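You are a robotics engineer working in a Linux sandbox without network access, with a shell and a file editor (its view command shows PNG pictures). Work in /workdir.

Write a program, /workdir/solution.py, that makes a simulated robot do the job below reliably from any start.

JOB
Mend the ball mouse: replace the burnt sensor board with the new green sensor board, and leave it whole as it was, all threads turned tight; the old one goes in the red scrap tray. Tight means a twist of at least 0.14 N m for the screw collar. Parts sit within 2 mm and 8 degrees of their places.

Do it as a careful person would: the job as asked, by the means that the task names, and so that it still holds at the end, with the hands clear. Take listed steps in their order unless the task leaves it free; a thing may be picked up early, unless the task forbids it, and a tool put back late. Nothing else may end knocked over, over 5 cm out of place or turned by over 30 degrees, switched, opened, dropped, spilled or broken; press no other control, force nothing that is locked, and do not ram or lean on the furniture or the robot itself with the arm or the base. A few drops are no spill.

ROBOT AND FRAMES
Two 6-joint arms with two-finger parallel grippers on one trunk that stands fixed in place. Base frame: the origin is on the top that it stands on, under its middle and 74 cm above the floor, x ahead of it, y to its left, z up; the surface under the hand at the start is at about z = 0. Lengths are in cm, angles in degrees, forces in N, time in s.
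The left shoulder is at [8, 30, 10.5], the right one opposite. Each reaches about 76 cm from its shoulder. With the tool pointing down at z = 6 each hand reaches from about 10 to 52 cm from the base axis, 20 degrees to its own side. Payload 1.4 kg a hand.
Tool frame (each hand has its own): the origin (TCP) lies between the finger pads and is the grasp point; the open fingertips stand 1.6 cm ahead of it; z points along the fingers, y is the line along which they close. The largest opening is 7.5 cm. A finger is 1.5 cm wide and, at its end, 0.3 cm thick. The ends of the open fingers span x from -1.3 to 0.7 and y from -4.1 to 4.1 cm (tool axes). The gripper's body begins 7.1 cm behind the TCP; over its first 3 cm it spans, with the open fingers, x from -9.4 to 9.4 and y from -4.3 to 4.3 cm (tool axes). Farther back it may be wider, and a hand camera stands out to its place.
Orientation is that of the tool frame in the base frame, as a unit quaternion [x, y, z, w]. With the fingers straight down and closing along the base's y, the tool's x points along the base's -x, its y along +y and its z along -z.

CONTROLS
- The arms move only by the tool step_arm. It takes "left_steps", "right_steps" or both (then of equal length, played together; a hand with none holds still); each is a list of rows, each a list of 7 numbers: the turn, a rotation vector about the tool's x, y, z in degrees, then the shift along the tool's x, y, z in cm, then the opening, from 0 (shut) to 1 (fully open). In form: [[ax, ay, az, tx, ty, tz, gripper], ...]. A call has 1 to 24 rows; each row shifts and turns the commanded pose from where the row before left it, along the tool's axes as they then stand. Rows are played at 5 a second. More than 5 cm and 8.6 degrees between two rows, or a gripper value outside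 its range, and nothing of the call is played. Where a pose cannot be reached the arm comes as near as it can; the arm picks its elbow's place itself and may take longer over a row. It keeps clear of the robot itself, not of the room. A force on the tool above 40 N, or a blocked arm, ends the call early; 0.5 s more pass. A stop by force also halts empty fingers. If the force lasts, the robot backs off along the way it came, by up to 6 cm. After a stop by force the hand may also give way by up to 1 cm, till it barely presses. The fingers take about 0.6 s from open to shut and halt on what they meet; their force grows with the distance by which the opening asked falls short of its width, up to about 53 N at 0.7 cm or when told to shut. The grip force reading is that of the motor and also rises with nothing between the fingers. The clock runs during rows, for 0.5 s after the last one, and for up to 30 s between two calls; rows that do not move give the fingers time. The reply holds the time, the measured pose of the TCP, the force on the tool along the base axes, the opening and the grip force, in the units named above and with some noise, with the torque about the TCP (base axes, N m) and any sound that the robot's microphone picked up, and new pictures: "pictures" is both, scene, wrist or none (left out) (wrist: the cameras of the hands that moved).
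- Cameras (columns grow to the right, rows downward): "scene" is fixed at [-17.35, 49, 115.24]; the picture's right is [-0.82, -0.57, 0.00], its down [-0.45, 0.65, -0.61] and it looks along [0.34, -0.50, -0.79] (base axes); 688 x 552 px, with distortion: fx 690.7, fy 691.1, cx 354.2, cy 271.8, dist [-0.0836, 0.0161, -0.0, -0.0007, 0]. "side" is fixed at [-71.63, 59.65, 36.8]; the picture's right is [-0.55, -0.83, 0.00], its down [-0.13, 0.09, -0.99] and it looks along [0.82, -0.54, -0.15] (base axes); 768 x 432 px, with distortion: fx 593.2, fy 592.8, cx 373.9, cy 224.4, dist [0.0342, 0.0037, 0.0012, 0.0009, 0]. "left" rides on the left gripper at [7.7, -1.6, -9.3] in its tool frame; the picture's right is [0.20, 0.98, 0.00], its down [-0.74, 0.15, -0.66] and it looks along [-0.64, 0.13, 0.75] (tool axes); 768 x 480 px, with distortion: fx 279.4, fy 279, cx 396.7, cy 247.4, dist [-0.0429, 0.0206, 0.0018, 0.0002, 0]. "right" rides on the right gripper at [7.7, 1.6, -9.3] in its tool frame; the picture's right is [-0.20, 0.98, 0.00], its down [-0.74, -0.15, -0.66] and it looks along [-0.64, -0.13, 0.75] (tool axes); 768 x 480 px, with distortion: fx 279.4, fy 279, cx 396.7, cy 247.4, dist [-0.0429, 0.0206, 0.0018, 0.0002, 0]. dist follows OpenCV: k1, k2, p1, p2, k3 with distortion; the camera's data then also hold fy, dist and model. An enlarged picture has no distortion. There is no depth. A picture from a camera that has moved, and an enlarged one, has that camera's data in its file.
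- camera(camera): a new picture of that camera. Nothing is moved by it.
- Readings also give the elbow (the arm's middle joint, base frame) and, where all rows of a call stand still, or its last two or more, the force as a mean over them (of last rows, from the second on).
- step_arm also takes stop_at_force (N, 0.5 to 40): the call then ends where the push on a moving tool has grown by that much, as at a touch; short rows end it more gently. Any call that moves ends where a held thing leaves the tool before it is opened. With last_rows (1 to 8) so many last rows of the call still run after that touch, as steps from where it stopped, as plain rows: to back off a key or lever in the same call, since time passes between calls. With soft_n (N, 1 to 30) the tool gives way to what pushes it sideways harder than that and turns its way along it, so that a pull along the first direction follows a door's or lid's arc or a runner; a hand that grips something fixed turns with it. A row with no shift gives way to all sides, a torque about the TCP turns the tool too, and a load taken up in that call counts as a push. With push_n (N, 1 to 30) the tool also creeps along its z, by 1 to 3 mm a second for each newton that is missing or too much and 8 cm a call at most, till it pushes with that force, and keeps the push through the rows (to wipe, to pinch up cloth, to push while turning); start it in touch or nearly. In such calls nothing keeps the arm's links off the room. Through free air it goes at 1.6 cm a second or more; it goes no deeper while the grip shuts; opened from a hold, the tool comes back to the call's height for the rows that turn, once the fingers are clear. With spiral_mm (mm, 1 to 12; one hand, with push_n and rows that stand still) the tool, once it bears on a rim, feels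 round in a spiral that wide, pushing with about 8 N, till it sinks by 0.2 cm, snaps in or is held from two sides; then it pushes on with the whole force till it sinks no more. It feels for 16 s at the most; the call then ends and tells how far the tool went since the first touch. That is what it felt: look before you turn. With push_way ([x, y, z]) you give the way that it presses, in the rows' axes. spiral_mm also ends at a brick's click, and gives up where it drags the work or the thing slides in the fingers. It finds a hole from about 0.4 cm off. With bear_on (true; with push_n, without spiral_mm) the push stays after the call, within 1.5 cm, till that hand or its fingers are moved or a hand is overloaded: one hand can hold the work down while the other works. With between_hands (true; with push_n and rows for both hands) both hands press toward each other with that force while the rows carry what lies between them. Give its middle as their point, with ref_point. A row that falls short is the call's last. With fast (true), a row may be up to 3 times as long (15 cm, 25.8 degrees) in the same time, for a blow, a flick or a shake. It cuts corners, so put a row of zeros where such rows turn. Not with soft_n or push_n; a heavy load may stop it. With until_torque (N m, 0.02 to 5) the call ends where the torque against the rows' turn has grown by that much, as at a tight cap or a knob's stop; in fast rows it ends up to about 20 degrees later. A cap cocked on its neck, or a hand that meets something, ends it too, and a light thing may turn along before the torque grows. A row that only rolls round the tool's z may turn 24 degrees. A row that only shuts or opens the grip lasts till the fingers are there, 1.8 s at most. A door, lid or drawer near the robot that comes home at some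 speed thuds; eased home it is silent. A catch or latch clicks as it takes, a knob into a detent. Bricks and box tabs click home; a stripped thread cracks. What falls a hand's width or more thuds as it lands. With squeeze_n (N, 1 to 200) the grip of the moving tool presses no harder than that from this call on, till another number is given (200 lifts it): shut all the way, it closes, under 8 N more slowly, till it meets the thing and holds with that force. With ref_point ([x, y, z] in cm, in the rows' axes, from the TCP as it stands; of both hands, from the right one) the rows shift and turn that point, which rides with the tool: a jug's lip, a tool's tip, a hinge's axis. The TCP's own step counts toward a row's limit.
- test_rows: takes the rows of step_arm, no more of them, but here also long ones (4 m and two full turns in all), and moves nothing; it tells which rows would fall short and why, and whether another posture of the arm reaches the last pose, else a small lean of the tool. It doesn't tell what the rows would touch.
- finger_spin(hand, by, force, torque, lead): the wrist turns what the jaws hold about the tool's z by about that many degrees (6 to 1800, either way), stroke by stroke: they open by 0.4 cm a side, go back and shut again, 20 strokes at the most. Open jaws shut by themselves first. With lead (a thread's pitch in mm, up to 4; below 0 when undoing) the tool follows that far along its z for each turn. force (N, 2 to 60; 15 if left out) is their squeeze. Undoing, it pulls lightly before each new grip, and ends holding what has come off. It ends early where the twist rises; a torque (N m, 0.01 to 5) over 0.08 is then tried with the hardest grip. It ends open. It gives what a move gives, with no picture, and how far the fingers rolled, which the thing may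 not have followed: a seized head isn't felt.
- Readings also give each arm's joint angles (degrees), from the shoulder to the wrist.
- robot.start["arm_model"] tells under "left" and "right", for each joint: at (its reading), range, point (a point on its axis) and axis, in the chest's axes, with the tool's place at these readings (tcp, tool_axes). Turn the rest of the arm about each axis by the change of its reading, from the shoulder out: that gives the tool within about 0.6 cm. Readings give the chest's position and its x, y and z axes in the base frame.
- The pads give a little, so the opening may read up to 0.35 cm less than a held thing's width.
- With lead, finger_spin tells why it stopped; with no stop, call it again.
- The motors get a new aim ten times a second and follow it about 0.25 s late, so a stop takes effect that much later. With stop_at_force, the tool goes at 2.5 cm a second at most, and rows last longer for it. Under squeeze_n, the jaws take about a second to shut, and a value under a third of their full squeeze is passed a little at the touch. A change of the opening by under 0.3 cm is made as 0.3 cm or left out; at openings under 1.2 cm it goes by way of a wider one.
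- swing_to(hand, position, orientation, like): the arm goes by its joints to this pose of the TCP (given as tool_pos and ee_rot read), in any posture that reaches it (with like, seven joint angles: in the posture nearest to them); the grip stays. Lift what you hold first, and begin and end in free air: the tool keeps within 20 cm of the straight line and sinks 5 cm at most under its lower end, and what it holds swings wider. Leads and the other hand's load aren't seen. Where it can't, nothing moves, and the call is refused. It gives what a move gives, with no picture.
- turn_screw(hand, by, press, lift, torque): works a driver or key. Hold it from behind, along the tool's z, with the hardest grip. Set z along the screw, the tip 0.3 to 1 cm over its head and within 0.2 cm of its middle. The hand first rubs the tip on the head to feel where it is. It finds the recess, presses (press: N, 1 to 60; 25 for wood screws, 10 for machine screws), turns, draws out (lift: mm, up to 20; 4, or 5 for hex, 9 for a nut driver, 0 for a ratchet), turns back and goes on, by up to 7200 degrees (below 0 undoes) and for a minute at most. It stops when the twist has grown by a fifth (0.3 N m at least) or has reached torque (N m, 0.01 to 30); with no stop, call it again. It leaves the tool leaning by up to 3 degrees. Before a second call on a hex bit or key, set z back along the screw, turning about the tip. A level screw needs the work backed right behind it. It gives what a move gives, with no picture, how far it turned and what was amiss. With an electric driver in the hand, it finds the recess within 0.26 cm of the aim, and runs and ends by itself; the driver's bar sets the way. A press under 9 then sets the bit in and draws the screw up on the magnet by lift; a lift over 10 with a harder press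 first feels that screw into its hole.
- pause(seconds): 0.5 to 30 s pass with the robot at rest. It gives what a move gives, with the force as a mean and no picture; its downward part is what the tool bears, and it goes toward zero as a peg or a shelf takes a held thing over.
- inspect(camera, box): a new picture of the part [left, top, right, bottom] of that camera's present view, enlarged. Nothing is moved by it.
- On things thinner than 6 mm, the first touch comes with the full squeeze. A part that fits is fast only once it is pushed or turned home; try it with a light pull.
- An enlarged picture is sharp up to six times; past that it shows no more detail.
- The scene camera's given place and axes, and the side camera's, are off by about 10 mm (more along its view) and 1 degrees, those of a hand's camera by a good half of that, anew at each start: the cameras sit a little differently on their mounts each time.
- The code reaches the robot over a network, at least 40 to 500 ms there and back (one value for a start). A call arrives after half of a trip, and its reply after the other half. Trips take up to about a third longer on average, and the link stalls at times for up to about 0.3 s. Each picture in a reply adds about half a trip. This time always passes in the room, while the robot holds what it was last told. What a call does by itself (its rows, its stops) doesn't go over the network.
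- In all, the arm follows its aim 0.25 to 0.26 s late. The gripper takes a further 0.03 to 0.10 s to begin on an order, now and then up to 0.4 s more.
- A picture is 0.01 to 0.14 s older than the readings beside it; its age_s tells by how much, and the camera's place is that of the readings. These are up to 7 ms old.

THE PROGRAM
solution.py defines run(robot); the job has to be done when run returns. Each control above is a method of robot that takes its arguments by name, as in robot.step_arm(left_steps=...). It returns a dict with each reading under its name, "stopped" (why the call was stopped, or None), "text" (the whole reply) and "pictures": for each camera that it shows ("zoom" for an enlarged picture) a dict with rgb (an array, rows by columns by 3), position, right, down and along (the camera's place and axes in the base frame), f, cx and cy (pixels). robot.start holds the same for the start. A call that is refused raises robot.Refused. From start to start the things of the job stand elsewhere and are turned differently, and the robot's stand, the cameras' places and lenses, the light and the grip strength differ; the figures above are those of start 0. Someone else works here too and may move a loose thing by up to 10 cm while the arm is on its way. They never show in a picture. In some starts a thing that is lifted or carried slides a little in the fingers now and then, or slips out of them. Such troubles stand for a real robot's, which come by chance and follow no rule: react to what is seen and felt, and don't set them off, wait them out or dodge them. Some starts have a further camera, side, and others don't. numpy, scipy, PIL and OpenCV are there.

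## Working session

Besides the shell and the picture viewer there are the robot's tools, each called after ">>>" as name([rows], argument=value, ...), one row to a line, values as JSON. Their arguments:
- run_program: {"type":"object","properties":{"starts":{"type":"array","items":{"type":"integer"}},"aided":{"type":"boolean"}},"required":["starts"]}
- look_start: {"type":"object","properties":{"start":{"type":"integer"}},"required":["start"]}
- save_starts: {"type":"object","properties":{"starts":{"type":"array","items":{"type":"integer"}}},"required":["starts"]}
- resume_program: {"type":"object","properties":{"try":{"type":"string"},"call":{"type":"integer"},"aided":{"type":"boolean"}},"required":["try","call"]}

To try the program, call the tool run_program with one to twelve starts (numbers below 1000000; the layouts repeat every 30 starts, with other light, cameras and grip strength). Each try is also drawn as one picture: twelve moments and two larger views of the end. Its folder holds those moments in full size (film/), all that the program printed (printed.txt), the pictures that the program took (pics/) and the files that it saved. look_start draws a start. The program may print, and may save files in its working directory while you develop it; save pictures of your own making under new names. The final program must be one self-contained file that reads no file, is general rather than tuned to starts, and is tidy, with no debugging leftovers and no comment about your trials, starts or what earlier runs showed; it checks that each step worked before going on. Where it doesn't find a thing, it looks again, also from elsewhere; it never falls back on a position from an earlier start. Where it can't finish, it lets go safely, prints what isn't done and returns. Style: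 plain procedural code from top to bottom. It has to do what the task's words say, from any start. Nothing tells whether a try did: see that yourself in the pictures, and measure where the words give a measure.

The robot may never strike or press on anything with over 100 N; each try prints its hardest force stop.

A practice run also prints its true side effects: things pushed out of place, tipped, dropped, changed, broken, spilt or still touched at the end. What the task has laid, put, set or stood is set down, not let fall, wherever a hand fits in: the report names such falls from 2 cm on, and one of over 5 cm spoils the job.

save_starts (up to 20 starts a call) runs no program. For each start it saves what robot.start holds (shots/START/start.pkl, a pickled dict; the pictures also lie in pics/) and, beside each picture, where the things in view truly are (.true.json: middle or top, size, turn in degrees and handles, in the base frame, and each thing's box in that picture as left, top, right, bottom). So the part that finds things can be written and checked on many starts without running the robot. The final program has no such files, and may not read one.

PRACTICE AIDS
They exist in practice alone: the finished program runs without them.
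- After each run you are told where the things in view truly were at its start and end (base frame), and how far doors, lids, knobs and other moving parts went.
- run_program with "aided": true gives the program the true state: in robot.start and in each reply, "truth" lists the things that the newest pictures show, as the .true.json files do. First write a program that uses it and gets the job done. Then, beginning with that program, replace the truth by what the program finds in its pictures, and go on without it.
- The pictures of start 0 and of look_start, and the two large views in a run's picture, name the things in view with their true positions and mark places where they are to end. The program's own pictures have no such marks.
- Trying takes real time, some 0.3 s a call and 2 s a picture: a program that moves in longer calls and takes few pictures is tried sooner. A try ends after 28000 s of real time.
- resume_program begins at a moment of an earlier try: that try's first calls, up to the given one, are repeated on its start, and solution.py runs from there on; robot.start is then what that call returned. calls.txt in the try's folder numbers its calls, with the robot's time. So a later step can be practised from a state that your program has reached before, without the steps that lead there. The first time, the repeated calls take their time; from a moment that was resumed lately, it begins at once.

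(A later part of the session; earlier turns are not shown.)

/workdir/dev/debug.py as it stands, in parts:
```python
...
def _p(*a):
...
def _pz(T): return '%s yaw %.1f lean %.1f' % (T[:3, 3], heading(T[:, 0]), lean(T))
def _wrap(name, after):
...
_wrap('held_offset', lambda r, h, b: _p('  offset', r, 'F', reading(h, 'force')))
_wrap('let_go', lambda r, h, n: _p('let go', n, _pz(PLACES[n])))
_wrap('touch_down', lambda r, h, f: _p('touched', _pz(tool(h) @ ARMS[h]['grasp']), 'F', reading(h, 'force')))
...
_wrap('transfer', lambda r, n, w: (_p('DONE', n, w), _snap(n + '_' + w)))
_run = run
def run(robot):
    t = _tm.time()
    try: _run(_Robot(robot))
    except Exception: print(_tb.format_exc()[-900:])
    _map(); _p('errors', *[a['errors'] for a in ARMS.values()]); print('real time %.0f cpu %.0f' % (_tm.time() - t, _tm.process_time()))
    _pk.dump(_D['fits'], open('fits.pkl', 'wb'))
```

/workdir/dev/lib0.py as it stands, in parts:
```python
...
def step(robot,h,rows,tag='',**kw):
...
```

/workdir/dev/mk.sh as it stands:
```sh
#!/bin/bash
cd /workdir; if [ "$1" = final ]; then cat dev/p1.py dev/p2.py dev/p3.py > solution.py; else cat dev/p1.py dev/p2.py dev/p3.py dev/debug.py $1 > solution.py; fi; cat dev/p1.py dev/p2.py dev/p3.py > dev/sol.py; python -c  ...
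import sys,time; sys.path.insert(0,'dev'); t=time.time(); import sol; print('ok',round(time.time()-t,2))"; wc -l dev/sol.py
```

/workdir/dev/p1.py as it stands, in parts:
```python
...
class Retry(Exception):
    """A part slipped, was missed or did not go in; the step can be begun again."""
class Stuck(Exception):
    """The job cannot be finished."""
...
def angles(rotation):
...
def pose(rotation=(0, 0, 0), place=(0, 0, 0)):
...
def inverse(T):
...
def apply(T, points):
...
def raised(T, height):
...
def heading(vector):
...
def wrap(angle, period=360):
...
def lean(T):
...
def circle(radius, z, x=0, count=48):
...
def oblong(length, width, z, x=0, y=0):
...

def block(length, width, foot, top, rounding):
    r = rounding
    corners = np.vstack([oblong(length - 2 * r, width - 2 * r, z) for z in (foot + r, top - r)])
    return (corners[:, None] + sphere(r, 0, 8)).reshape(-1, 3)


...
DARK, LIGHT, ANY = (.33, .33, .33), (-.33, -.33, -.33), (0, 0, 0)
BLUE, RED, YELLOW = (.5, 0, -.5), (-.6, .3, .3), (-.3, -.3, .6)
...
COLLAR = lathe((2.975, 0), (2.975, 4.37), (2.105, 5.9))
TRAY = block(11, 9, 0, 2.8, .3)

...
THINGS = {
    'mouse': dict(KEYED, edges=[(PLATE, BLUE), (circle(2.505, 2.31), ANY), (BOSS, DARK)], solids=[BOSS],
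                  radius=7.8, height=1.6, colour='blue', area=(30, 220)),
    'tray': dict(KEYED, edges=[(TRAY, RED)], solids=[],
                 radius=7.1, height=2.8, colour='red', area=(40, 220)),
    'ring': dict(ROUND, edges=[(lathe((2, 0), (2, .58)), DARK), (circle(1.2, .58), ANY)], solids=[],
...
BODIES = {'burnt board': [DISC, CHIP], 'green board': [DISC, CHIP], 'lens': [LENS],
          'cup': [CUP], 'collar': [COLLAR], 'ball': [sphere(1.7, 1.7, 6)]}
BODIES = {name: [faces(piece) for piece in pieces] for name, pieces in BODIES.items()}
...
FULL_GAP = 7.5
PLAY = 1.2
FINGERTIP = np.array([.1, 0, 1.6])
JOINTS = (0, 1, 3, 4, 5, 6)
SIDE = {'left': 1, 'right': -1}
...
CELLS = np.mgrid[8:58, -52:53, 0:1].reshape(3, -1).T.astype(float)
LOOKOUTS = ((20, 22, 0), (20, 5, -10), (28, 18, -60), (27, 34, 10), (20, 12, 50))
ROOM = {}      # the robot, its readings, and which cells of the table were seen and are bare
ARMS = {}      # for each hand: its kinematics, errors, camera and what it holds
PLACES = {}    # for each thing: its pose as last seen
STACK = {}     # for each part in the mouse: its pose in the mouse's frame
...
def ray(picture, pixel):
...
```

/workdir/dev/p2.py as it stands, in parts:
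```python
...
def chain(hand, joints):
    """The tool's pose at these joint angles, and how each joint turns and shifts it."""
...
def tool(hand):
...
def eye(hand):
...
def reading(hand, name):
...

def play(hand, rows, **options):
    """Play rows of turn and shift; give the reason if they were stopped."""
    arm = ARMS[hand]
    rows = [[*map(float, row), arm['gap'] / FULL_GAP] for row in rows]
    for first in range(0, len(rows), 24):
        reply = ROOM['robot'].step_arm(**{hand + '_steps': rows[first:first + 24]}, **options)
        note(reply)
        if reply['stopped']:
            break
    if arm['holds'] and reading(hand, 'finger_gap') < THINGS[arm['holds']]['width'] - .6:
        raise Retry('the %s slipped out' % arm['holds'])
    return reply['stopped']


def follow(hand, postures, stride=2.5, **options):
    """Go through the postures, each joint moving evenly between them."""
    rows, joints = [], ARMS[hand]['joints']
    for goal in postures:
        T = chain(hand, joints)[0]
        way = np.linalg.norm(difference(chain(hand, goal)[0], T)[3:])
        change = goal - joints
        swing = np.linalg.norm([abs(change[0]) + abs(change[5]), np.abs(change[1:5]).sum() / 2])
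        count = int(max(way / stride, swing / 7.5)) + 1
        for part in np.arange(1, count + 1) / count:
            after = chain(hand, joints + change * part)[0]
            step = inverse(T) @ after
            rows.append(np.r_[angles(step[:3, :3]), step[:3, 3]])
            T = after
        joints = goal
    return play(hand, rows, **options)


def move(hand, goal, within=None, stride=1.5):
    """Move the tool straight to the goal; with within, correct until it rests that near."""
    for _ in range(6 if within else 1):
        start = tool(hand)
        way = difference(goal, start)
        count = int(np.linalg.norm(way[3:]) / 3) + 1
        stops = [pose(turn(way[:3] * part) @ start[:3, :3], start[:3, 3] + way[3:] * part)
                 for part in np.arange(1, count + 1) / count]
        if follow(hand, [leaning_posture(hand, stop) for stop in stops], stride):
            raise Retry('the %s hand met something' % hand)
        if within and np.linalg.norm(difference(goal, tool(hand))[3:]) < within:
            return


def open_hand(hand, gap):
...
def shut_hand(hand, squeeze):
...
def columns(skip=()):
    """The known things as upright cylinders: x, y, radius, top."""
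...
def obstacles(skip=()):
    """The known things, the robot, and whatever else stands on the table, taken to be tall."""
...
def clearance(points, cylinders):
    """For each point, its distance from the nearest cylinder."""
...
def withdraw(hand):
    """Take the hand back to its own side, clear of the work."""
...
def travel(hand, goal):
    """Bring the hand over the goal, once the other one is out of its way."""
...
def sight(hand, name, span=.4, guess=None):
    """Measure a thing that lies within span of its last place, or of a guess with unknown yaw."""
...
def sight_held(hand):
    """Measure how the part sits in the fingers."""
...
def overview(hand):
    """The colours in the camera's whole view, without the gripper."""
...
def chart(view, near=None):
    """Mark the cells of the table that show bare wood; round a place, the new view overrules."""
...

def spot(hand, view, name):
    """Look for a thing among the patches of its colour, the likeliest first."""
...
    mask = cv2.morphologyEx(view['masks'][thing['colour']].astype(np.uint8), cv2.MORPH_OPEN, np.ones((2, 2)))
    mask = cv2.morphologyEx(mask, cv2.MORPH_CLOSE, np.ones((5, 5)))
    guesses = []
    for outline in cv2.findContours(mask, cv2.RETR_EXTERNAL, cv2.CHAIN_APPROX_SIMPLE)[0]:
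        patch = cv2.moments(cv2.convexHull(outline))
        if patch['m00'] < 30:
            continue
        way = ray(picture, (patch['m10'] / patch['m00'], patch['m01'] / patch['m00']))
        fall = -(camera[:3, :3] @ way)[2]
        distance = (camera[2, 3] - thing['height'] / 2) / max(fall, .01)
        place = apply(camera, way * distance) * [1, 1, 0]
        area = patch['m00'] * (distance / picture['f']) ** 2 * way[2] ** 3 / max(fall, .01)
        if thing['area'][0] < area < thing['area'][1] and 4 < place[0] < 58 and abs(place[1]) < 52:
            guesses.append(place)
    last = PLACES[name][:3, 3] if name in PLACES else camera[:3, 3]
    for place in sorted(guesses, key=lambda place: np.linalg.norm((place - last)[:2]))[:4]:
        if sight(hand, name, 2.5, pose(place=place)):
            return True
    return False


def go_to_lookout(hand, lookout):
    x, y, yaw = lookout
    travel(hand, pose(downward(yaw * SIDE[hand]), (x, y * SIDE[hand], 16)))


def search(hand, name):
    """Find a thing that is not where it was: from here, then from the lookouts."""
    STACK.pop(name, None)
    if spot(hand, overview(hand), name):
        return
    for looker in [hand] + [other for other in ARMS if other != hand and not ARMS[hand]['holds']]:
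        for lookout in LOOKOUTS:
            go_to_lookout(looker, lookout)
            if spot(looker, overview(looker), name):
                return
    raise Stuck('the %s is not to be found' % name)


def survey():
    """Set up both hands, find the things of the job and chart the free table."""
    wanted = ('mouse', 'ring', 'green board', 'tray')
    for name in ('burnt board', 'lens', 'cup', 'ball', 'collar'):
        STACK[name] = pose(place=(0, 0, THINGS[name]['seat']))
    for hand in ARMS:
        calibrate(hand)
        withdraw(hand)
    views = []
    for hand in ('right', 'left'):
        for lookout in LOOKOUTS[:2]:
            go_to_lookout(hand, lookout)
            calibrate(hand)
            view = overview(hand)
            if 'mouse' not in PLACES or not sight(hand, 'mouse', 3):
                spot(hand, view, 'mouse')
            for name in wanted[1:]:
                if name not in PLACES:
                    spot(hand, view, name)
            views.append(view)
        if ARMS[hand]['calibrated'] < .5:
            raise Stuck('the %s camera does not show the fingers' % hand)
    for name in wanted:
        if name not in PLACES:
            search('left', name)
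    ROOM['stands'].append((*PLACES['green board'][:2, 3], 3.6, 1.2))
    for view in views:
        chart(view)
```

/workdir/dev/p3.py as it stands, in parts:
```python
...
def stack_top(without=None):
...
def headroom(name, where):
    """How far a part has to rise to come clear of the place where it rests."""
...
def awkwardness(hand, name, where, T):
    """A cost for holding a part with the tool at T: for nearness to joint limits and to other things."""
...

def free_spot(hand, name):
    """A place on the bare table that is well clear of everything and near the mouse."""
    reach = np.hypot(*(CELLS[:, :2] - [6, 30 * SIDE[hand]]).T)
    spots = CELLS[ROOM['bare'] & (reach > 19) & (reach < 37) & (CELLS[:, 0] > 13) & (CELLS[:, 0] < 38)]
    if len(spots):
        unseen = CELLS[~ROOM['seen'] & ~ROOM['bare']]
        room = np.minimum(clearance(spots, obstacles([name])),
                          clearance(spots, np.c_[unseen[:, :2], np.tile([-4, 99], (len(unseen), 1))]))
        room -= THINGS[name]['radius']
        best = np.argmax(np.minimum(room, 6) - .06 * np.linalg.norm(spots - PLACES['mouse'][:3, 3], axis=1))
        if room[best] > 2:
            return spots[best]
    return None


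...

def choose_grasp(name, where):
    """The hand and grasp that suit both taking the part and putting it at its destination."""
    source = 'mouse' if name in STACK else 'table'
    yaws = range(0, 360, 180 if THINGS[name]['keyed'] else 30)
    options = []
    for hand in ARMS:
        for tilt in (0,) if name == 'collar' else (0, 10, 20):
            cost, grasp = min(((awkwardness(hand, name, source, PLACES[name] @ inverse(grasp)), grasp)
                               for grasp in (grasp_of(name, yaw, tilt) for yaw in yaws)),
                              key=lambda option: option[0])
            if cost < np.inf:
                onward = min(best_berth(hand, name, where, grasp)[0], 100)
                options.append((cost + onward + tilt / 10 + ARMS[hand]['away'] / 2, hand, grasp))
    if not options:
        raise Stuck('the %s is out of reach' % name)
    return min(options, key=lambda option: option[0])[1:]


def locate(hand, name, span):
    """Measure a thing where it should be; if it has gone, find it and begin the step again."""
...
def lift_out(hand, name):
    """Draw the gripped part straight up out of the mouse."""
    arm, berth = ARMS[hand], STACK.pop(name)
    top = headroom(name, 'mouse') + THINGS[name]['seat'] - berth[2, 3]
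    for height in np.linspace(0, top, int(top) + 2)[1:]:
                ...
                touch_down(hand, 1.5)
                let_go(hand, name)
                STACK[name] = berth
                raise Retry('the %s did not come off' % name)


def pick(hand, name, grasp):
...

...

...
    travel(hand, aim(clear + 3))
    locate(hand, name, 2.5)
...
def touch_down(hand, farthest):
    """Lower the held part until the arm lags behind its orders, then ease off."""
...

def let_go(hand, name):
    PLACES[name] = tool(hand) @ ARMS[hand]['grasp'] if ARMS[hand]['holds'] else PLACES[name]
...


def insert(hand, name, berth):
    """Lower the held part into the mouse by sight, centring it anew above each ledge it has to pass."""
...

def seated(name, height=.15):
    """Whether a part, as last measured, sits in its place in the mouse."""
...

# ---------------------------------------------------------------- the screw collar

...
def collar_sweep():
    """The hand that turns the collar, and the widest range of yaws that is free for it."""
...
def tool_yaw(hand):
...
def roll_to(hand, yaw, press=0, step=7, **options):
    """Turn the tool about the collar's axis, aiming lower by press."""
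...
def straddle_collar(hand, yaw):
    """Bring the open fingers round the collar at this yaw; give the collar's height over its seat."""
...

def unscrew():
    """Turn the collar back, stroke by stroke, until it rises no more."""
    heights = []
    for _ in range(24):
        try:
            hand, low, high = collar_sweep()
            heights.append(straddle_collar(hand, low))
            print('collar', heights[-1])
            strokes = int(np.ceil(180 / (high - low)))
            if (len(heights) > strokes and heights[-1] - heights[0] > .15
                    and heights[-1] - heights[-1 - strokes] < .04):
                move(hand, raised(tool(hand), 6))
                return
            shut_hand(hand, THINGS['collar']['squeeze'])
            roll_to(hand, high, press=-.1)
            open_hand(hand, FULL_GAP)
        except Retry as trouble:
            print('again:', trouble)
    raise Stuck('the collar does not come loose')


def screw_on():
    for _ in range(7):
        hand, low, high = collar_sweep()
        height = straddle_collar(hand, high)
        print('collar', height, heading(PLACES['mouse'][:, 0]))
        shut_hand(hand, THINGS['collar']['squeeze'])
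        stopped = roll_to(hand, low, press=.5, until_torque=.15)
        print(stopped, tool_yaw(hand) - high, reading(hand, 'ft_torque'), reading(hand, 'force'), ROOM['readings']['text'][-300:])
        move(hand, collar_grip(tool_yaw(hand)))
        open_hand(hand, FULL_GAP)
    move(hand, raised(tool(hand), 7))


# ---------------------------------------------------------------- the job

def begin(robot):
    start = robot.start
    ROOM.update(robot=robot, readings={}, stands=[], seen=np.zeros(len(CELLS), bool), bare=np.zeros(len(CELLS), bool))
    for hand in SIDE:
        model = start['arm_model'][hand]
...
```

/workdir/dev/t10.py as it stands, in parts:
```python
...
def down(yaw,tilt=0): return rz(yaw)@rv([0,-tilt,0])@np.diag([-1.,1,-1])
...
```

View /workdir/pics/m.png

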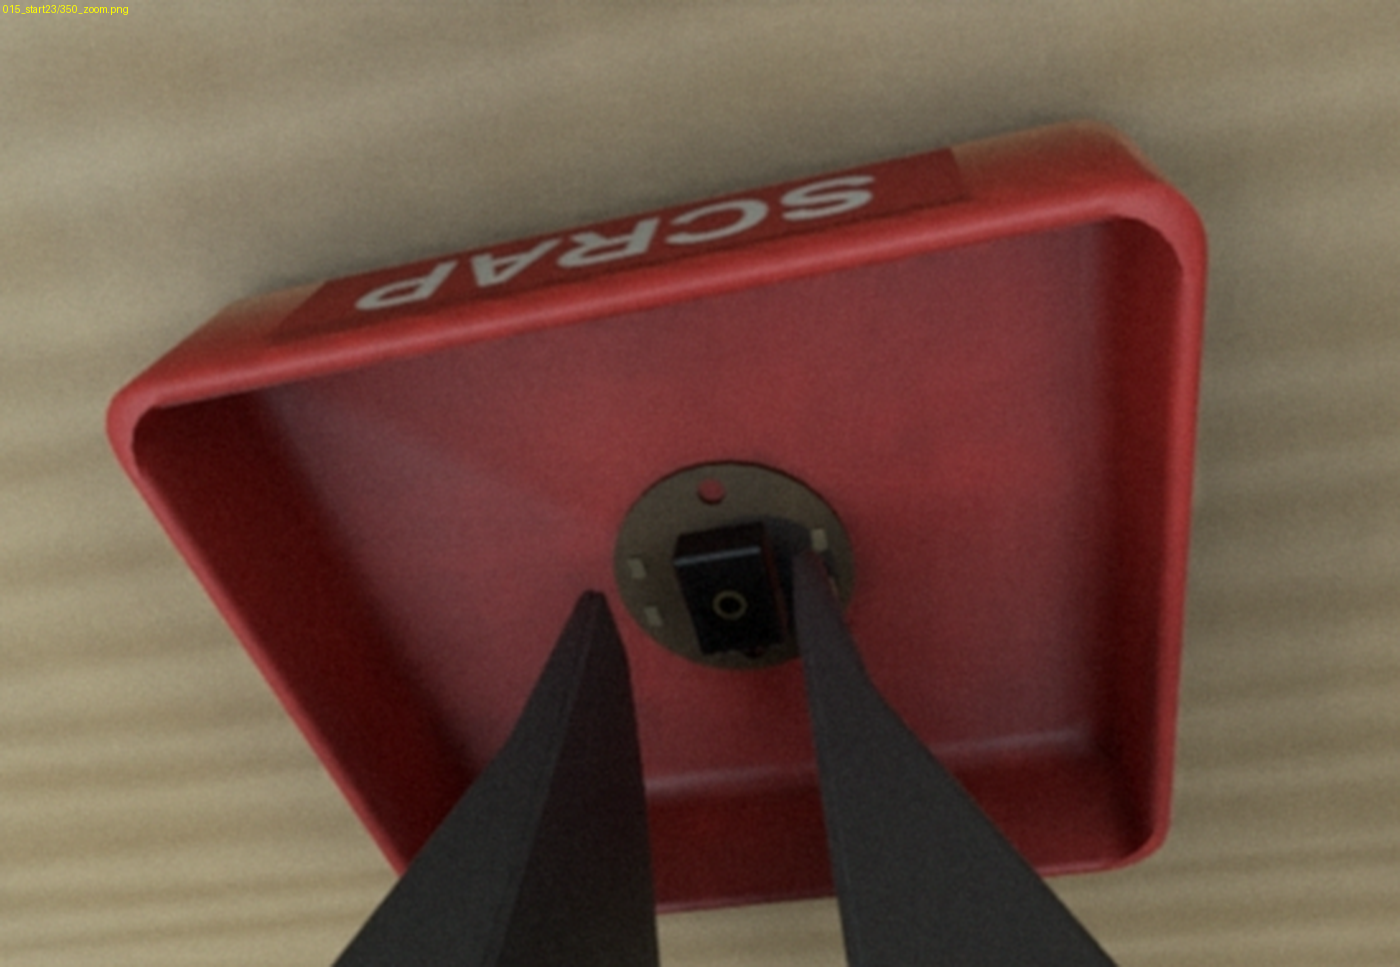

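```bash
cd /workdir && cp dev/p3.py dev/p3_v1.py && python - <<'E'
def sub(s,a,b,n=1):
    assert s.count(a)>=1, a
    assert n!=1 or s.count(a)==1, (a,s.count(a))
    return s.replace(a,b)
s=open('dev/p1.py').read()
s=sub(s,'''def block(''','''def rounded(length, width, z, rounding):
    corners = oblong(length - 2 * rounding, width - 2 * rounding, z)
    return (corners[:, None] + circle(rounding, 0, count=24)).reshape(-1, 3)


def block(''')
s=sub(s,"TRAY = block(11, 9, 0, 2.8, .3)","TRAY = np.vstack([rounded(10.9, 9, .55, .87), rounded(11, 8.97, 2.68, .8)])")
s=sub(s,"edges=[(TRAY, RED)]","edges=[(TRAY, RED), (rounded(10.55, 8.5, 2.68, .65), DARK)]")
s=sub(s,"PLAY = 1.2\n","PLAY = 1.2     # how much wider than a part the fingers open\nTIGHT = .28    # the twist (N m) that only the collar's seat can give\n")
open('dev/p1.py','w').write(s)

s=open('dev/p2.py').read()
s=sub(s,'''    if arm['holds'] and reading(hand, 'finger_gap') < THINGS[arm['holds']]['width'] - .6:
        raise Retry('the %s slipped out' % arm['holds'])
''','''    if lost(hand):
        raise Retry('the %s slipped out' % arm['holds'])
''')
s=sub(s,'''def play(hand''','''def lost(hand):
    """Whether the part that the hand held is no longer between its fingers."""
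    name = ARMS[hand]['holds']
    return name is not None and reading(hand, 'finger_gap') < THINGS[name]['width'] * .8 - .2


def play(hand''')
a=s.index('def follow'); b=s.index('def move')
s=s[:a]+'''def steps_between(hand, first, last, count):
    poses = [chain(hand, joints)[0] for joints in np.linspace(first, last, count + 1)]
    steps = [inverse(a) @ b for a, b in zip(poses, poses[1:])]
    return np.array([np.r_[angles(step[:3, :3]), step[:3, 3]] for step in steps])


def follow(hand, postures, stride=2.5, **options):
    """Go through the postures, each joint moving evenly between them."""
    rows = []
    for first, last in zip([ARMS[hand]['joints']] + postures, postures):
        sizes = np.linalg.norm(steps_between(hand, first, last, 6).reshape(6, 2, 3), axis=2)
        rows.extend(steps_between(hand, first, last, int((6 * sizes / [7.5, stride]).max()) + 1))
    return play(hand, rows, **options)


'''+s[b:]
a=s.index('def search'); b=s.index('def survey')
s=s[:a]+'''def search(hand, name):
    """Find a thing that is not where it was: from here, then from the lookouts."""
    STACK.pop(name, None)
    lookers = [hand] + [other for other in ARMS if other != hand and not ARMS[hand]['holds']]
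    for looker, lookout in [(hand, None)] + [(looker, lookout) for looker in lookers for lookout in LOOKOUTS]:
        if lookout:
            go_to_lookout(looker, lookout)
        if spot(looker, overview(looker), name):
            break
    else:
        raise Stuck('the %s is not to be found' % name)
    if name in BODIES:
        seat = inverse(PLACES['mouse']) @ PLACES[name]
        if np.hypot(*seat[:2, 3]) < 2 and seat[2, 3] > THINGS[name]['seat'] - .6:
            STACK[name] = seat


'''+s[b:]
a=s.index('def spot'); b=s.index('def go_to_lookout')
s=s[:a]+'''def spot(hand, view, name):
    """Look for a thing among the patches of its colour, the likeliest first."""
    thing, picture, camera = THINGS[name], view['picture'], view['eye']
    mask = cv2.morphologyEx(view['masks'][thing['colour']].astype(np.uint8), cv2.MORPH_OPEN, np.ones((2, 2)))
    mask = cv2.morphologyEx(mask, cv2.MORPH_CLOSE, np.ones((5, 5)))
    guesses = []
    for outline in cv2.findContours(mask, cv2.RETR_EXTERNAL, cv2.CHAIN_APPROX_SIMPLE)[0]:
        patch = cv2.moments(cv2.convexHull(outline))
        if patch['m00'] < 30:
            continue
        way = ray(picture, (patch['m10'] / patch['m00'], patch['m01'] / patch['m00']))
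        fall = max(-(camera[:3, :3] @ way)[2], .01)
        distance = (camera[2, 3] - thing['height'] / 2) / fall
        place = apply(camera, way * distance) * [1, 1, 0]
        area = patch['m00'] * (distance / picture['f']) ** 2 * way[2] ** 3 / fall
        if thing['area'][0] < area < thing['area'][1] and 4 < place[0] < 58 and abs(place[1]) < 52:
            guesses.append(place)
    last = PLACES[name][:3, 3] if name in PLACES else camera[:3, 3]
    guesses = sorted(guesses, key=lambda place: np.linalg.norm((place - last)[:2]))[:4]
    if name in BODIES and name in PLACES:
        guesses.append(apply(PLACES['mouse'], [0, 0, thing['seat'] + .5]))
    return any(sight(hand, name, 2.5, pose(place=place)) for place in guesses)


'''+s[b:]
open('dev/p2.py','w').write(s)

s=open('dev/p3.py').read()
a=s.index('def free_spot'); b=s.index('def choose_grasp')
s=s[:a]+'''def free_spot(hand, name, near, margin):
    """A place on the bare table, if possible with this margin round the part, and close to near."""
    reach = np.hypot(*(CELLS[:, :2] - [6, 30 * SIDE[hand]]).T)
    spots = CELLS[ROOM['bare'] & (reach > 19) & (reach < 37) & (CELLS[:, 0] > 13) & (CELLS[:, 0] < 38)]
    unseen = CELLS[~ROOM['seen'] & ~ROOM['bare'], :2]
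    things = np.vstack([obstacles([name]), np.c_[unseen, np.tile([-4, 99], (len(unseen), 1))]])
    room = clearance(spots, things) - THINGS[name]['radius']
    if not (room > 2).any():
        return None
    return spots[np.argmax(np.minimum(room, margin) - .06 * np.linalg.norm(spots - near, axis=1))]


def anchor(where):
    return PLACES.get(where, np.eye(4))


def best_berth(hand, name, where, grasp, onward=None):
    """The cost and the pose, in the frame of its destination, at which to put a part down."""
    if where != 'table':
        place = (0, 0, {'mouse': THINGS[name]['seat'], 'tray': .4, 'ring': .1}[where])
    else:
        place = free_spot(hand, name, PLACES[onward or 'mouse'][:3, 3], 3.5 if onward else 6)
    if place is None:
        return np.inf, None
    yaws = {0: 0, 180: 3} if where == 'mouse' and THINGS[name]['keyed'] else dict.fromkeys(range(0, 360, 30), 0)
    berths = [(pose((0, 0, yaw), place), cost) for yaw, cost in yaws.items()]
    return min(((cost + awkwardness(hand, name, where, anchor(where) @ berth @ inverse(grasp)), berth)
                for berth, cost in berths), key=lambda option: option[0])


'''+s[b:]
a=s.index('def seated'); b=s.index('# ---------------------------------------------------------------- the screw collar')
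s=s[:a]+'''def arrived(name, where):
    """Whether a part, as last measured, lies where it should."""
    thing = THINGS[name]
    T = inverse(anchor(where)) @ PLACES[name]
    x, y, z = T[:3, 3]
    if where == 'table':
        return clearance(np.array([[x, y, 0]]), columns([name]))[0] > thing['radius'] + 1.5
    if where == 'tray':
        return abs(x) < 4 and abs(y) < 3 and z < 1.2
    if name == 'ball':
        return np.hypot(x, y) < .6 and abs(z - thing['seat'] * (where == 'mouse')) < .8
    return (np.hypot(x, y) < .19 and abs(z - thing['seat']) < thing['home'] and lean(T) < 4
            and not (thing['keyed'] and abs(wrap(heading(T[:, 0]), 180)) > 7))


def place(hand, name, where, onward=None):
    """Put the held part at its destination, let go, and look where it lies."""
    thing, arm = THINGS[name], ARMS[hand]
    sight_held(hand)
    cost, berth = best_berth(hand, name, where, arm['grasp'], onward)
    if cost == np.inf and where == 'table':
        raise Stuck('there is no room for the %s' % name)
    if cost == np.inf:
        place(hand, name, 'table', where)
        raise Retry('the %s needs another grip' % name)

    def aim(height):
        return anchor(where) @ raised(berth, height) @ inverse(arm['grasp'])

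    travel(hand, aim(headroom(name, where) + 1.3))
    if where == 'table':
        chart(overview(hand), berth[:2, 3])
        if clearance(berth[None, :3, 3], obstacles([name]))[0] < thing['radius'] + .5:
            raise Retry('the place for the %s is taken' % name)
    else:
        locate(hand, where, 2.5)
        move(hand, aim(headroom(name, where) + .5), within=.3)
        locate(hand, where, .6)
    sight_held(hand)
    if where == 'mouse' and thing['ledges']:
        insert(hand, name, berth)
    else:
        move(hand, aim(.9 if where == 'table' else .5), within=.12)
        touch_down(hand, 2.6)
    let_go(hand)
    if where == 'mouse':
        STACK[name] = berth
    rise = stack_top() - thing['seat'] if where == 'mouse' else thing['height']
    move(hand, raised(tool(hand), rise - thing['tip'] + 1))
    if where != 'table':
        locate(hand, where, .6)
    if not sight(hand, name, .8):
        search(hand, name)


def transfer(name, where):
    """Take a part to the mouse, the tray, the ring or a free place on the table."""
    hand = next((hand for hand in ARMS if ARMS[hand]['holds'] == name), None)
    if hand and lost(hand):
        let_go(hand)
        move(hand, raised(tool(hand), 4))
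        search(hand, name)
        hand = None
    if not hand and arrived(name, where):
        return
    if not hand:
        if name == 'collar' and name in STACK:
            unscrew()
        hand, grasp = choose_grasp(name, where)
        pick(hand, name, grasp)
    place(hand, name, where)
    if not arrived(name, where):
        raise Retry('the %s is not in its place' % name)


'''+s[b:]
s=sub(s,'''def let_go(hand, name):
    PLACES[name] = tool(hand) @ ARMS[hand]['grasp'] if ARMS[hand]['holds'] else PLACES[name]
    open_hand(hand, THINGS[name]['width'] + PLAY)
''','''def let_go(hand):
    name = ARMS[hand]['holds']
    PLACES[name] = tool(hand) @ ARMS[hand]['grasp']
    open_hand(hand, THINGS[name]['width'] + PLAY)
''')
s=sub(s,'''                let_go(hand, name)
                STACK[name] = berth''','''                let_go(hand)
                STACK[name] = berth''')
s=sub(s,'''        let_go(hand, name)
        move(hand, raised(tool(hand), clear + 3))''','''        open_hand(hand, thing['width'] + PLAY)
        move(hand, raised(tool(hand), clear + 3))''')
a=s.index('def unscrew'); b=s.index('# ---------------------------------------------------------------- the job')
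s=s[:a]+'''def unscrew():
    """Turn the collar back, stroke by stroke, until it is up and half a turn raises it no more."""
    turned, earlier = 0, []
    while turned < 2200:
        hand, low, high = collar_sweep()
        height = straddle_collar(hand, low)
        if height > .25 and any(turned - angle > 160 and height - then < .04 for angle, then in earlier):
            move(hand, raised(tool(hand), 6))
            return
        earlier.append((turned, height))
        shut_hand(hand, THINGS['collar']['squeeze'])
        roll_to(hand, high, press=-.1)
        open_hand(hand, FULL_GAP)
        turned += high - low
    raise Stuck('the collar does not come loose')


def tighten(hand, low, limit):
    """Creep on with the gripped collar until the twist reaches the limit or the wrist runs out."""
    for _ in range(int((tool_yaw(hand) - low) / 2)):
        play(hand, [[0, 0, 2, 0, 0, 0]] + [np.zeros(6)] * 3)
        if reading(hand, 'ft_torque')[2] > limit:
            return True
    return False


def screw_on():
    """Screw the collar down until it is tight on its seat."""
    transfer('collar', 'mouse')
    turned, drags, tight = 0, [], False
    while not tight:
        hand, low, high = collar_sweep()
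        height = straddle_collar(hand, high)
        if turned > 2200:
            break
        shut_hand(hand, THINGS['collar']['squeeze'])
        if not roll_to(hand, low, press=.5, step=7 if height > .15 else 4, until_torque=.12):
            drags.append(reading(hand, 'ft_torque')[2])
        tight = tighten(hand, low, TIGHT + np.clip(min(drags, default=.05), 0, .15))
        open_hand(hand, FULL_GAP)
        turned += high - low
    height = straddle_collar(hand, tool_yaw(hand))
    if not tight or height > .12:
        persist(transfer, 'collar', 'table')
        raise Retry('the collar did not run down onto its seat')
    move(hand, raised(tool(hand), 7))


'''+s[b:]
a=s.index('def run(robot)')
s=s[:a]+'''def persist(step, *arguments):
    """Carry out a step, beginning it again after a mishap."""
    for _ in range(8):
        try:
            return step(*arguments)
        except Retry as trouble:
            print('once more:', trouble)
    raise Stuck('a step failed again and again')


def stand_down(hand):
    """Set down whatever the hand still holds, and take the hand away."""
    arm = ARMS[hand]
    if arm['holds'] and not lost(hand):
        try:
            place(hand, arm['holds'], 'table')
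        except (Retry, Stuck):
            if arm['holds'] and not lost(hand):
                touch_down(hand, 20)
    if arm['gap'] == 0:
        open_hand(hand, reading(hand, 'finger_gap') + PLAY)
    if not arm['away']:
        withdraw(hand)


def run(robot):
    steps = [('find the parts', survey),
             ('take the collar off', transfer, 'collar', 'table'),
             ('put the ball on its ring', transfer, 'ball', 'ring'),
             ('take the cup off', transfer, 'cup', 'table'),
             ('take the lens off', transfer, 'lens', 'table'),
             ('put the burnt board in the tray', transfer, 'burnt board', 'tray'),
             ('fit the green board', transfer, 'green board', 'mouse'),
             ('fit the lens', transfer, 'lens', 'mouse'),
             ('fit the cup', transfer, 'cup', 'mouse'),
             ('put the ball back', transfer, 'ball', 'mouse'),
             ('screw the collar tight', screw_on)]
    begin(robot)
    try:
        while steps:
            persist(*steps[0][1:])
            print('done:', steps.pop(0)[0])
    except (Stuck, robot.Refused) as trouble:
        print('stopped: %s; not done: %s' % (trouble, ', '.join(step[0] for step in steps)))
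    for hand in sorted(ARMS, key=lambda hand: ARMS[hand]['away']):
        try:
            persist(stand_down, hand)
        except (Stuck, robot.Refused) as trouble:
            print('the %s hand is not clear: %s' % (hand, trouble))
'''
open('dev/p3.py','w').write(s)
s=open('dev/debug.py').read()
s=sub(s,"_wrap('let_go', lambda r, h, n: _p('let go', n, _pz(PLACES[n])))","_wrap('let_go', lambda r, h: _p('let go', _pz(tool(h) @ ARMS[h]['grasp'])))\n_wrap('straddle_collar', lambda r, h, y: _p('COLLAR %.3f yaw %.0f mouse yaw %.1f' % (r, y, heading(PLACES['mouse'][:, 0]))))\n_wrap('tighten', lambda r, h, l, t: _p('TIGHTEN', r, 'limit %.2f' % t, 'yaw %.1f' % tool_yaw(h), reading(h, 'ft_torque')))\n_wrap('roll_to', lambda r, h, y, **k: k and _p('rolled', r, 'to %.1f' % tool_yaw(h), reading(h, 'ft_torque'), reading(h, 'force')))\n_wrap('collar_sweep', lambda r: _p('sweep', r))\n_wrap('search', lambda r, h, n: _p('SEARCHED', n, _pz(PLACES[n]), n in STACK))")
s=sub(s,"_run = run\n","_print = print\ndef print(*a, **k):\n    if 'file' not in k: _p('PRINT', *a)\n    if 'file' in k or not str(a[0]).startswith('done'): _print(*a, **k)\n_run = run\n")
open('dev/debug.py','w').write(s)
E
dev/mk.sh; grep -n "lift_out" -A18 dev/p3.py | head -24
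```

```text
ok 0.35
1259 dev/sol.py
98:def lift_out(hand, name):
99-    """Draw the gripped part straight up out of the mouse."""
100-    arm, berth = ARMS[hand], STACK.pop(name)
101-    top = headroom(name, 'mouse') + THINGS[name]['seat'] - berth[2, 3]
102-    for height in np.linspace(0, top, int(top) + 2)[1:]:
103-        sight(hand, 'mouse')
104-        move(hand, PLACES['mouse'] @ raised(berth, height) @ inverse(arm['grasp']))
105-        if height < 1.2:
106-            move(hand, PLACES['mouse'] @ raised(berth, height) @ inverse(arm['grasp']))
107-            if sight(hand, 'mouse') and held_offset(hand, berth)[2] < height / 3:
108-                touch_down(hand, 1.5)
109-                let_go(hand)
110-                STACK[name] = berth
111-                raise Retry('the %s did not come off' % name)
112-
113-
114-def pick(hand, name, grasp):
115-    thing, arm = THINGS[name], ARMS[hand]
116-    top = stack_top() - PLACES[name][2, 3] if name in STACK else thing['height']
--
141:        lift_out(hand, name)
142-    else:
143-        move(hand, raised(tool(hand), 2))
144-
```

```bash
cd /workdir && python - <<'E'
s=open('dev/p3.py').read()
a="        if name == 'collar' and name in STACK:\n"
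assert a in s
s=s.replace(a,"        if name == 'collar' and name in STACK and STACK[name][2, 3] < THINGS[name]['seat'] + THINGS[name]['home']:\n")
open('dev/p3.py','w').write(s)
E
dev/mk.sh; df -h /workdir | tail -1; du -sh runs/015_start23
```

```text
ok 0.33
1259 dev/sol.py
/dev/vda        252G  2.4G   79G   3% /
136M	runs/015_start23
```

>>> run_program(starts=[30,34,41,50])

```text
start 30: the program ran to its end; ended at 665 s after 624 calls; force stops 0; side effects: none; picture: runs/017_start30/film.png
truly, at the start (base frame, cm): green sensor board middle [27.1, 2.6, 1.6], turned -79.0 degrees; red ball middle [30.8, -9.0, 6.7], turned -90.0 degrees; screw collar middle [30.8, -9.0, 4.6], turned -90.0 degrees; red scrap tray top [32.6, -35.5, 0.4], turned -61.0 degrees; scrap tray middle [32.6, -35.5, 1.4], turned -61.0 degrees; volume knob middle [33.8, 44.5, 0.8], turned -90.0 degrees; thumb nut middle [40.8, 48.5, 0.6], turned -90.0 degrees; ball ring middle [28.8, 10.0, 0.3], turned -90.0 degrees; mouse base middle [30.8, -9.0, 1.9], turned -90.0 degrees; leaflet middle [58.9, -6.1, 13.3], turned -79.0 degrees; sensor rest middle [27.1, 2.6, 0.6], turned -79.0 degrees; switch plate middle [40.3, 68.5, 1.4], turned -90.0 degrees; plate rest middle [40.3, 68.5, 0.6], turned -90.0 degrees
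truly, at the end (base frame, cm): green sensor board middle [30.9, -9.0, 3.7], turned -89.0 degrees; red ball middle [30.9, -9.1, 6.7], turned -59.0 degrees; screw collar middle [30.9, -9.1, 4.6], turned 140.0 degrees; burnt sensor board middle [32.6, -35.3, 0.8], turned 89.0 degrees; red scrap tray top [32.6, -35.5, 0.4], turned -61.0 degrees; scrap tray middle [32.6, -35.5, 1.4], turned -61.0 degrees; volume knob middle [33.8, 44.5, 0.8], turned -90.0 degrees; thumb nut middle [40.8, 48.5, 0.6], turned -90.0 degrees; ball ring middle [28.8, 10.0, 0.3], turned -90.0 degrees; mouse base middle [30.9, -9.1, 1.9], turned -89.0 degrees; sensor rest middle [27.1, 2.6, 0.6], turned -79.0 degrees; switch plate middle [40.3, 68.5, 1.4], turned -90.0 degrees; plate rest middle [40.3, 68.5, 0.6], turned -90.0 degrees; leaflet middle [58.9, -6.1, 13.3], turned -79.0 degrees
real time 915 cpu 30

start 34: the program ran to its end; ended at 670 s after 642 calls; force stops 0; side effects: none; picture: runs/017_start34/film.png
truly, at the start (base frame, cm): green sensor board middle [46.2, 22.0, 1.6], turned -64.0 degrees; red ball middle [30.8, 1.0, 6.7], turned -90.0 degrees; screw collar middle [30.8, 1.0, 4.6], turned -90.0 degrees; red scrap tray top [35.1, -19.1, 0.4], turned -89.0 degrees; sensor rest middle [46.2, 22.0, 0.6], turned -64.0 degrees; scrap tray middle [35.1, -19.1, 1.4], turned -89.0 degrees; ball ring middle [28.8, 20.0, 0.3], turned -90.0 degrees; volume knob middle [33.8, 54.5, 0.8], turned -90.0 degrees; leaflet middle [59.0, -5.5, 13.3], turned -101.0 degrees; thumb nut middle [40.8, 58.5, 0.6], turned -90.0 degrees; mouse base middle [30.8, 1.0, 1.9], turned -90.0 degrees; black ball seat middle [26.3, -69.0, 1.1], turned -94.0 degrees
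truly, at the end (base frame, cm): green sensor board middle [30.1, -0.5, 3.7], turned -76.0 degrees; yellow lens middle [30.1, -0.5, 4.0], turned 104.0 degrees; bearing cup middle [30.2, -0.5, 4.2], turned 101.0 degrees; red ball middle [30.2, -0.5, 6.7], turned 102.0 degrees; screw collar middle [30.1, -0.4, 4.6], turned 66.0 degrees; burnt sensor board middle [34.8, -19.1, 0.8], turned -89.0 degrees; red scrap tray top [35.1, -19.1, 0.4], turned -89.0 degrees; ball ring middle [28.7, 20.0, 0.3], turned -90.0 degrees; scrap tray middle [35.1, -19.1, 1.4], turned -89.0 degrees; volume knob middle [33.8, 54.5, 0.8], turned -90.0 degrees; sensor rest middle [46.2, 22.0, 0.6], turned -64.0 degrees; mouse base middle [30.1, -0.4, 1.9], turned 105.0 degrees; black ball seat middle [26.3, -69.0, 1.1], turned -94.0 degrees; leaflet middle [59.0, -5.5, 13.3], turned -101.0 degrees
once more: the mouse was not at its place
real time 917 cpu 30

start 41: the program ran to its end; ended at 798 s after 667 calls; force stops 0; side effects: none; picture: runs/017_start41/film.png
truly, at the start (base frame, cm): green sensor board middle [38.3, 19.3, 1.6], turned -120.0 degrees; red ball middle [30.8, 1.0, 6.7], turned -90.0 degrees; screw collar middle [30.8, 1.0, 4.6], turned -90.0 degrees; red scrap tray top [30.5, -19.6, 0.4], turned -75.0 degrees; sensor rest middle [38.3, 19.3, 0.6], turned -120.0 degrees; scrap tray middle [30.5, -19.6, 1.4], turned -75.0 degrees; ball ring middle [28.8, 20.0, 0.3], turned -90.0 degrees; volume knob middle [33.8, 54.5, 0.8], turned -90.0 degrees; thumb nut middle [40.8, 58.5, 0.6], turned -90.0 degrees; mouse base middle [30.8, 1.0, 1.9], turned -90.0 degrees; leaflet middle [54.1, 0.3, 13.3], turned -88.0 degrees; black ball seat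 middle [26.3, -69.0, 1.1], turned -94.0 degrees
truly, at the end (base frame, cm): green sensor board middle [30.5, 0.6, 3.7], turned -87.0 degrees; yellow lens middle [30.5, 0.6, 4.0], turned -87.0 degrees; red ball middle [30.6, 0.7, 6.7], turned -55.0 degrees; screw collar middle [30.6, 0.6, 4.6], turned 133.0 degrees; burnt sensor board middle [30.6, -19.6, 0.8], turned 105.0 degrees; red scrap tray top [30.5, -19.6, 0.4], turned -75.0 degrees; ball ring middle [28.9, 20.0, 0.3], turned -90.0 degrees; scrap tray middle [30.5, -19.6, 1.4], turned -75.0 degrees; sensor rest middle [38.3, 19.3, 0.6], turned -120.0 degrees; volume knob middle [33.8, 54.5, 0.8], turned -90.0 degrees; thumb nut middle [40.8, 58.5, 0.6], turned -90.0 degrees; mouse base middle [30.6, 0.6, 1.9], turned -87.0 degrees; black ball seat middle [26.3, -69.0, 1.1], turned -94.0 degrees; screw vial middle [16.8, -69.0, 2.0], turned -84.0 degrees; leaflet middle [54.1, 0.3, 13.3], turned -88.0 degrees
real time 973 cpu 29

start 50: the program ran to its end; ended at 668 s after 684 calls; force stops 0; side effects: none; picture: runs/017_start50/film.png
truly, at the start (base frame, cm): green sensor board middle [31.8, 12.7, 1.6], turned -112.0 degrees; red ball middle [25.8, -4.0, 6.7], turned -90.0 degrees; screw collar middle [25.8, -4.0, 4.6], turned -90.0 degrees; red scrap tray top [24.2, -21.7, 0.4], turned -95.0 degrees; scrap tray middle [24.2, -21.7, 1.4], turned -95.0 degrees; sensor rest middle [31.8, 12.7, 0.6], turned -112.0 degrees; ball ring middle [23.8, 15.0, 0.3], turned -90.0 degrees; volume knob middle [28.8, 49.5, 0.8], turned -90.0 degrees; thumb nut middle [35.8, 53.5, 0.6], turned -90.0 degrees; leaflet middle [48.6, -0.6, 13.3], turned -90.0 degrees; mouse base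 middle [25.8, -4.0, 1.9], turned -90.0 degrees
truly, at the end (base frame, cm): green sensor board middle [25.8, -4.0, 3.7], turned -90.0 degrees; red ball middle [25.8, -4.0, 6.7], turned 62.0 degrees; screw collar middle [25.8, -4.0, 4.6], turned 139.0 degrees; burnt sensor board middle [24.0, -21.8, 0.8], turned -155.0 degrees; red scrap tray top [24.2, -21.7, 0.4], turned -95.0 degrees; scrap tray middle [24.2, -21.7, 1.4], turned -95.0 degrees; volume knob middle [28.8, 49.5, 0.8], turned -90.0 degrees; ball ring middle [23.7, 15.0, 0.3], turned -90.0 degrees; sensor rest middle [31.8, 12.7, 0.6], turned -112.0 degrees; thumb nut middle [35.8, 53.5, 0.6], turned -90.0 degrees; mouse base middle [25.8, -4.0, 1.9], turned -89.0 degrees; leaflet middle [48.6, -0.6, 13.3], turned -90.0 degrees; black ball seat middle [21.3, -74.0, 1.1], turned -94.0 degrees; switch plate middle [35.3, 73.5, 1.4], turned -90.0 degrees
once more: the collar was not at its place
real time 908 cpu 30
```

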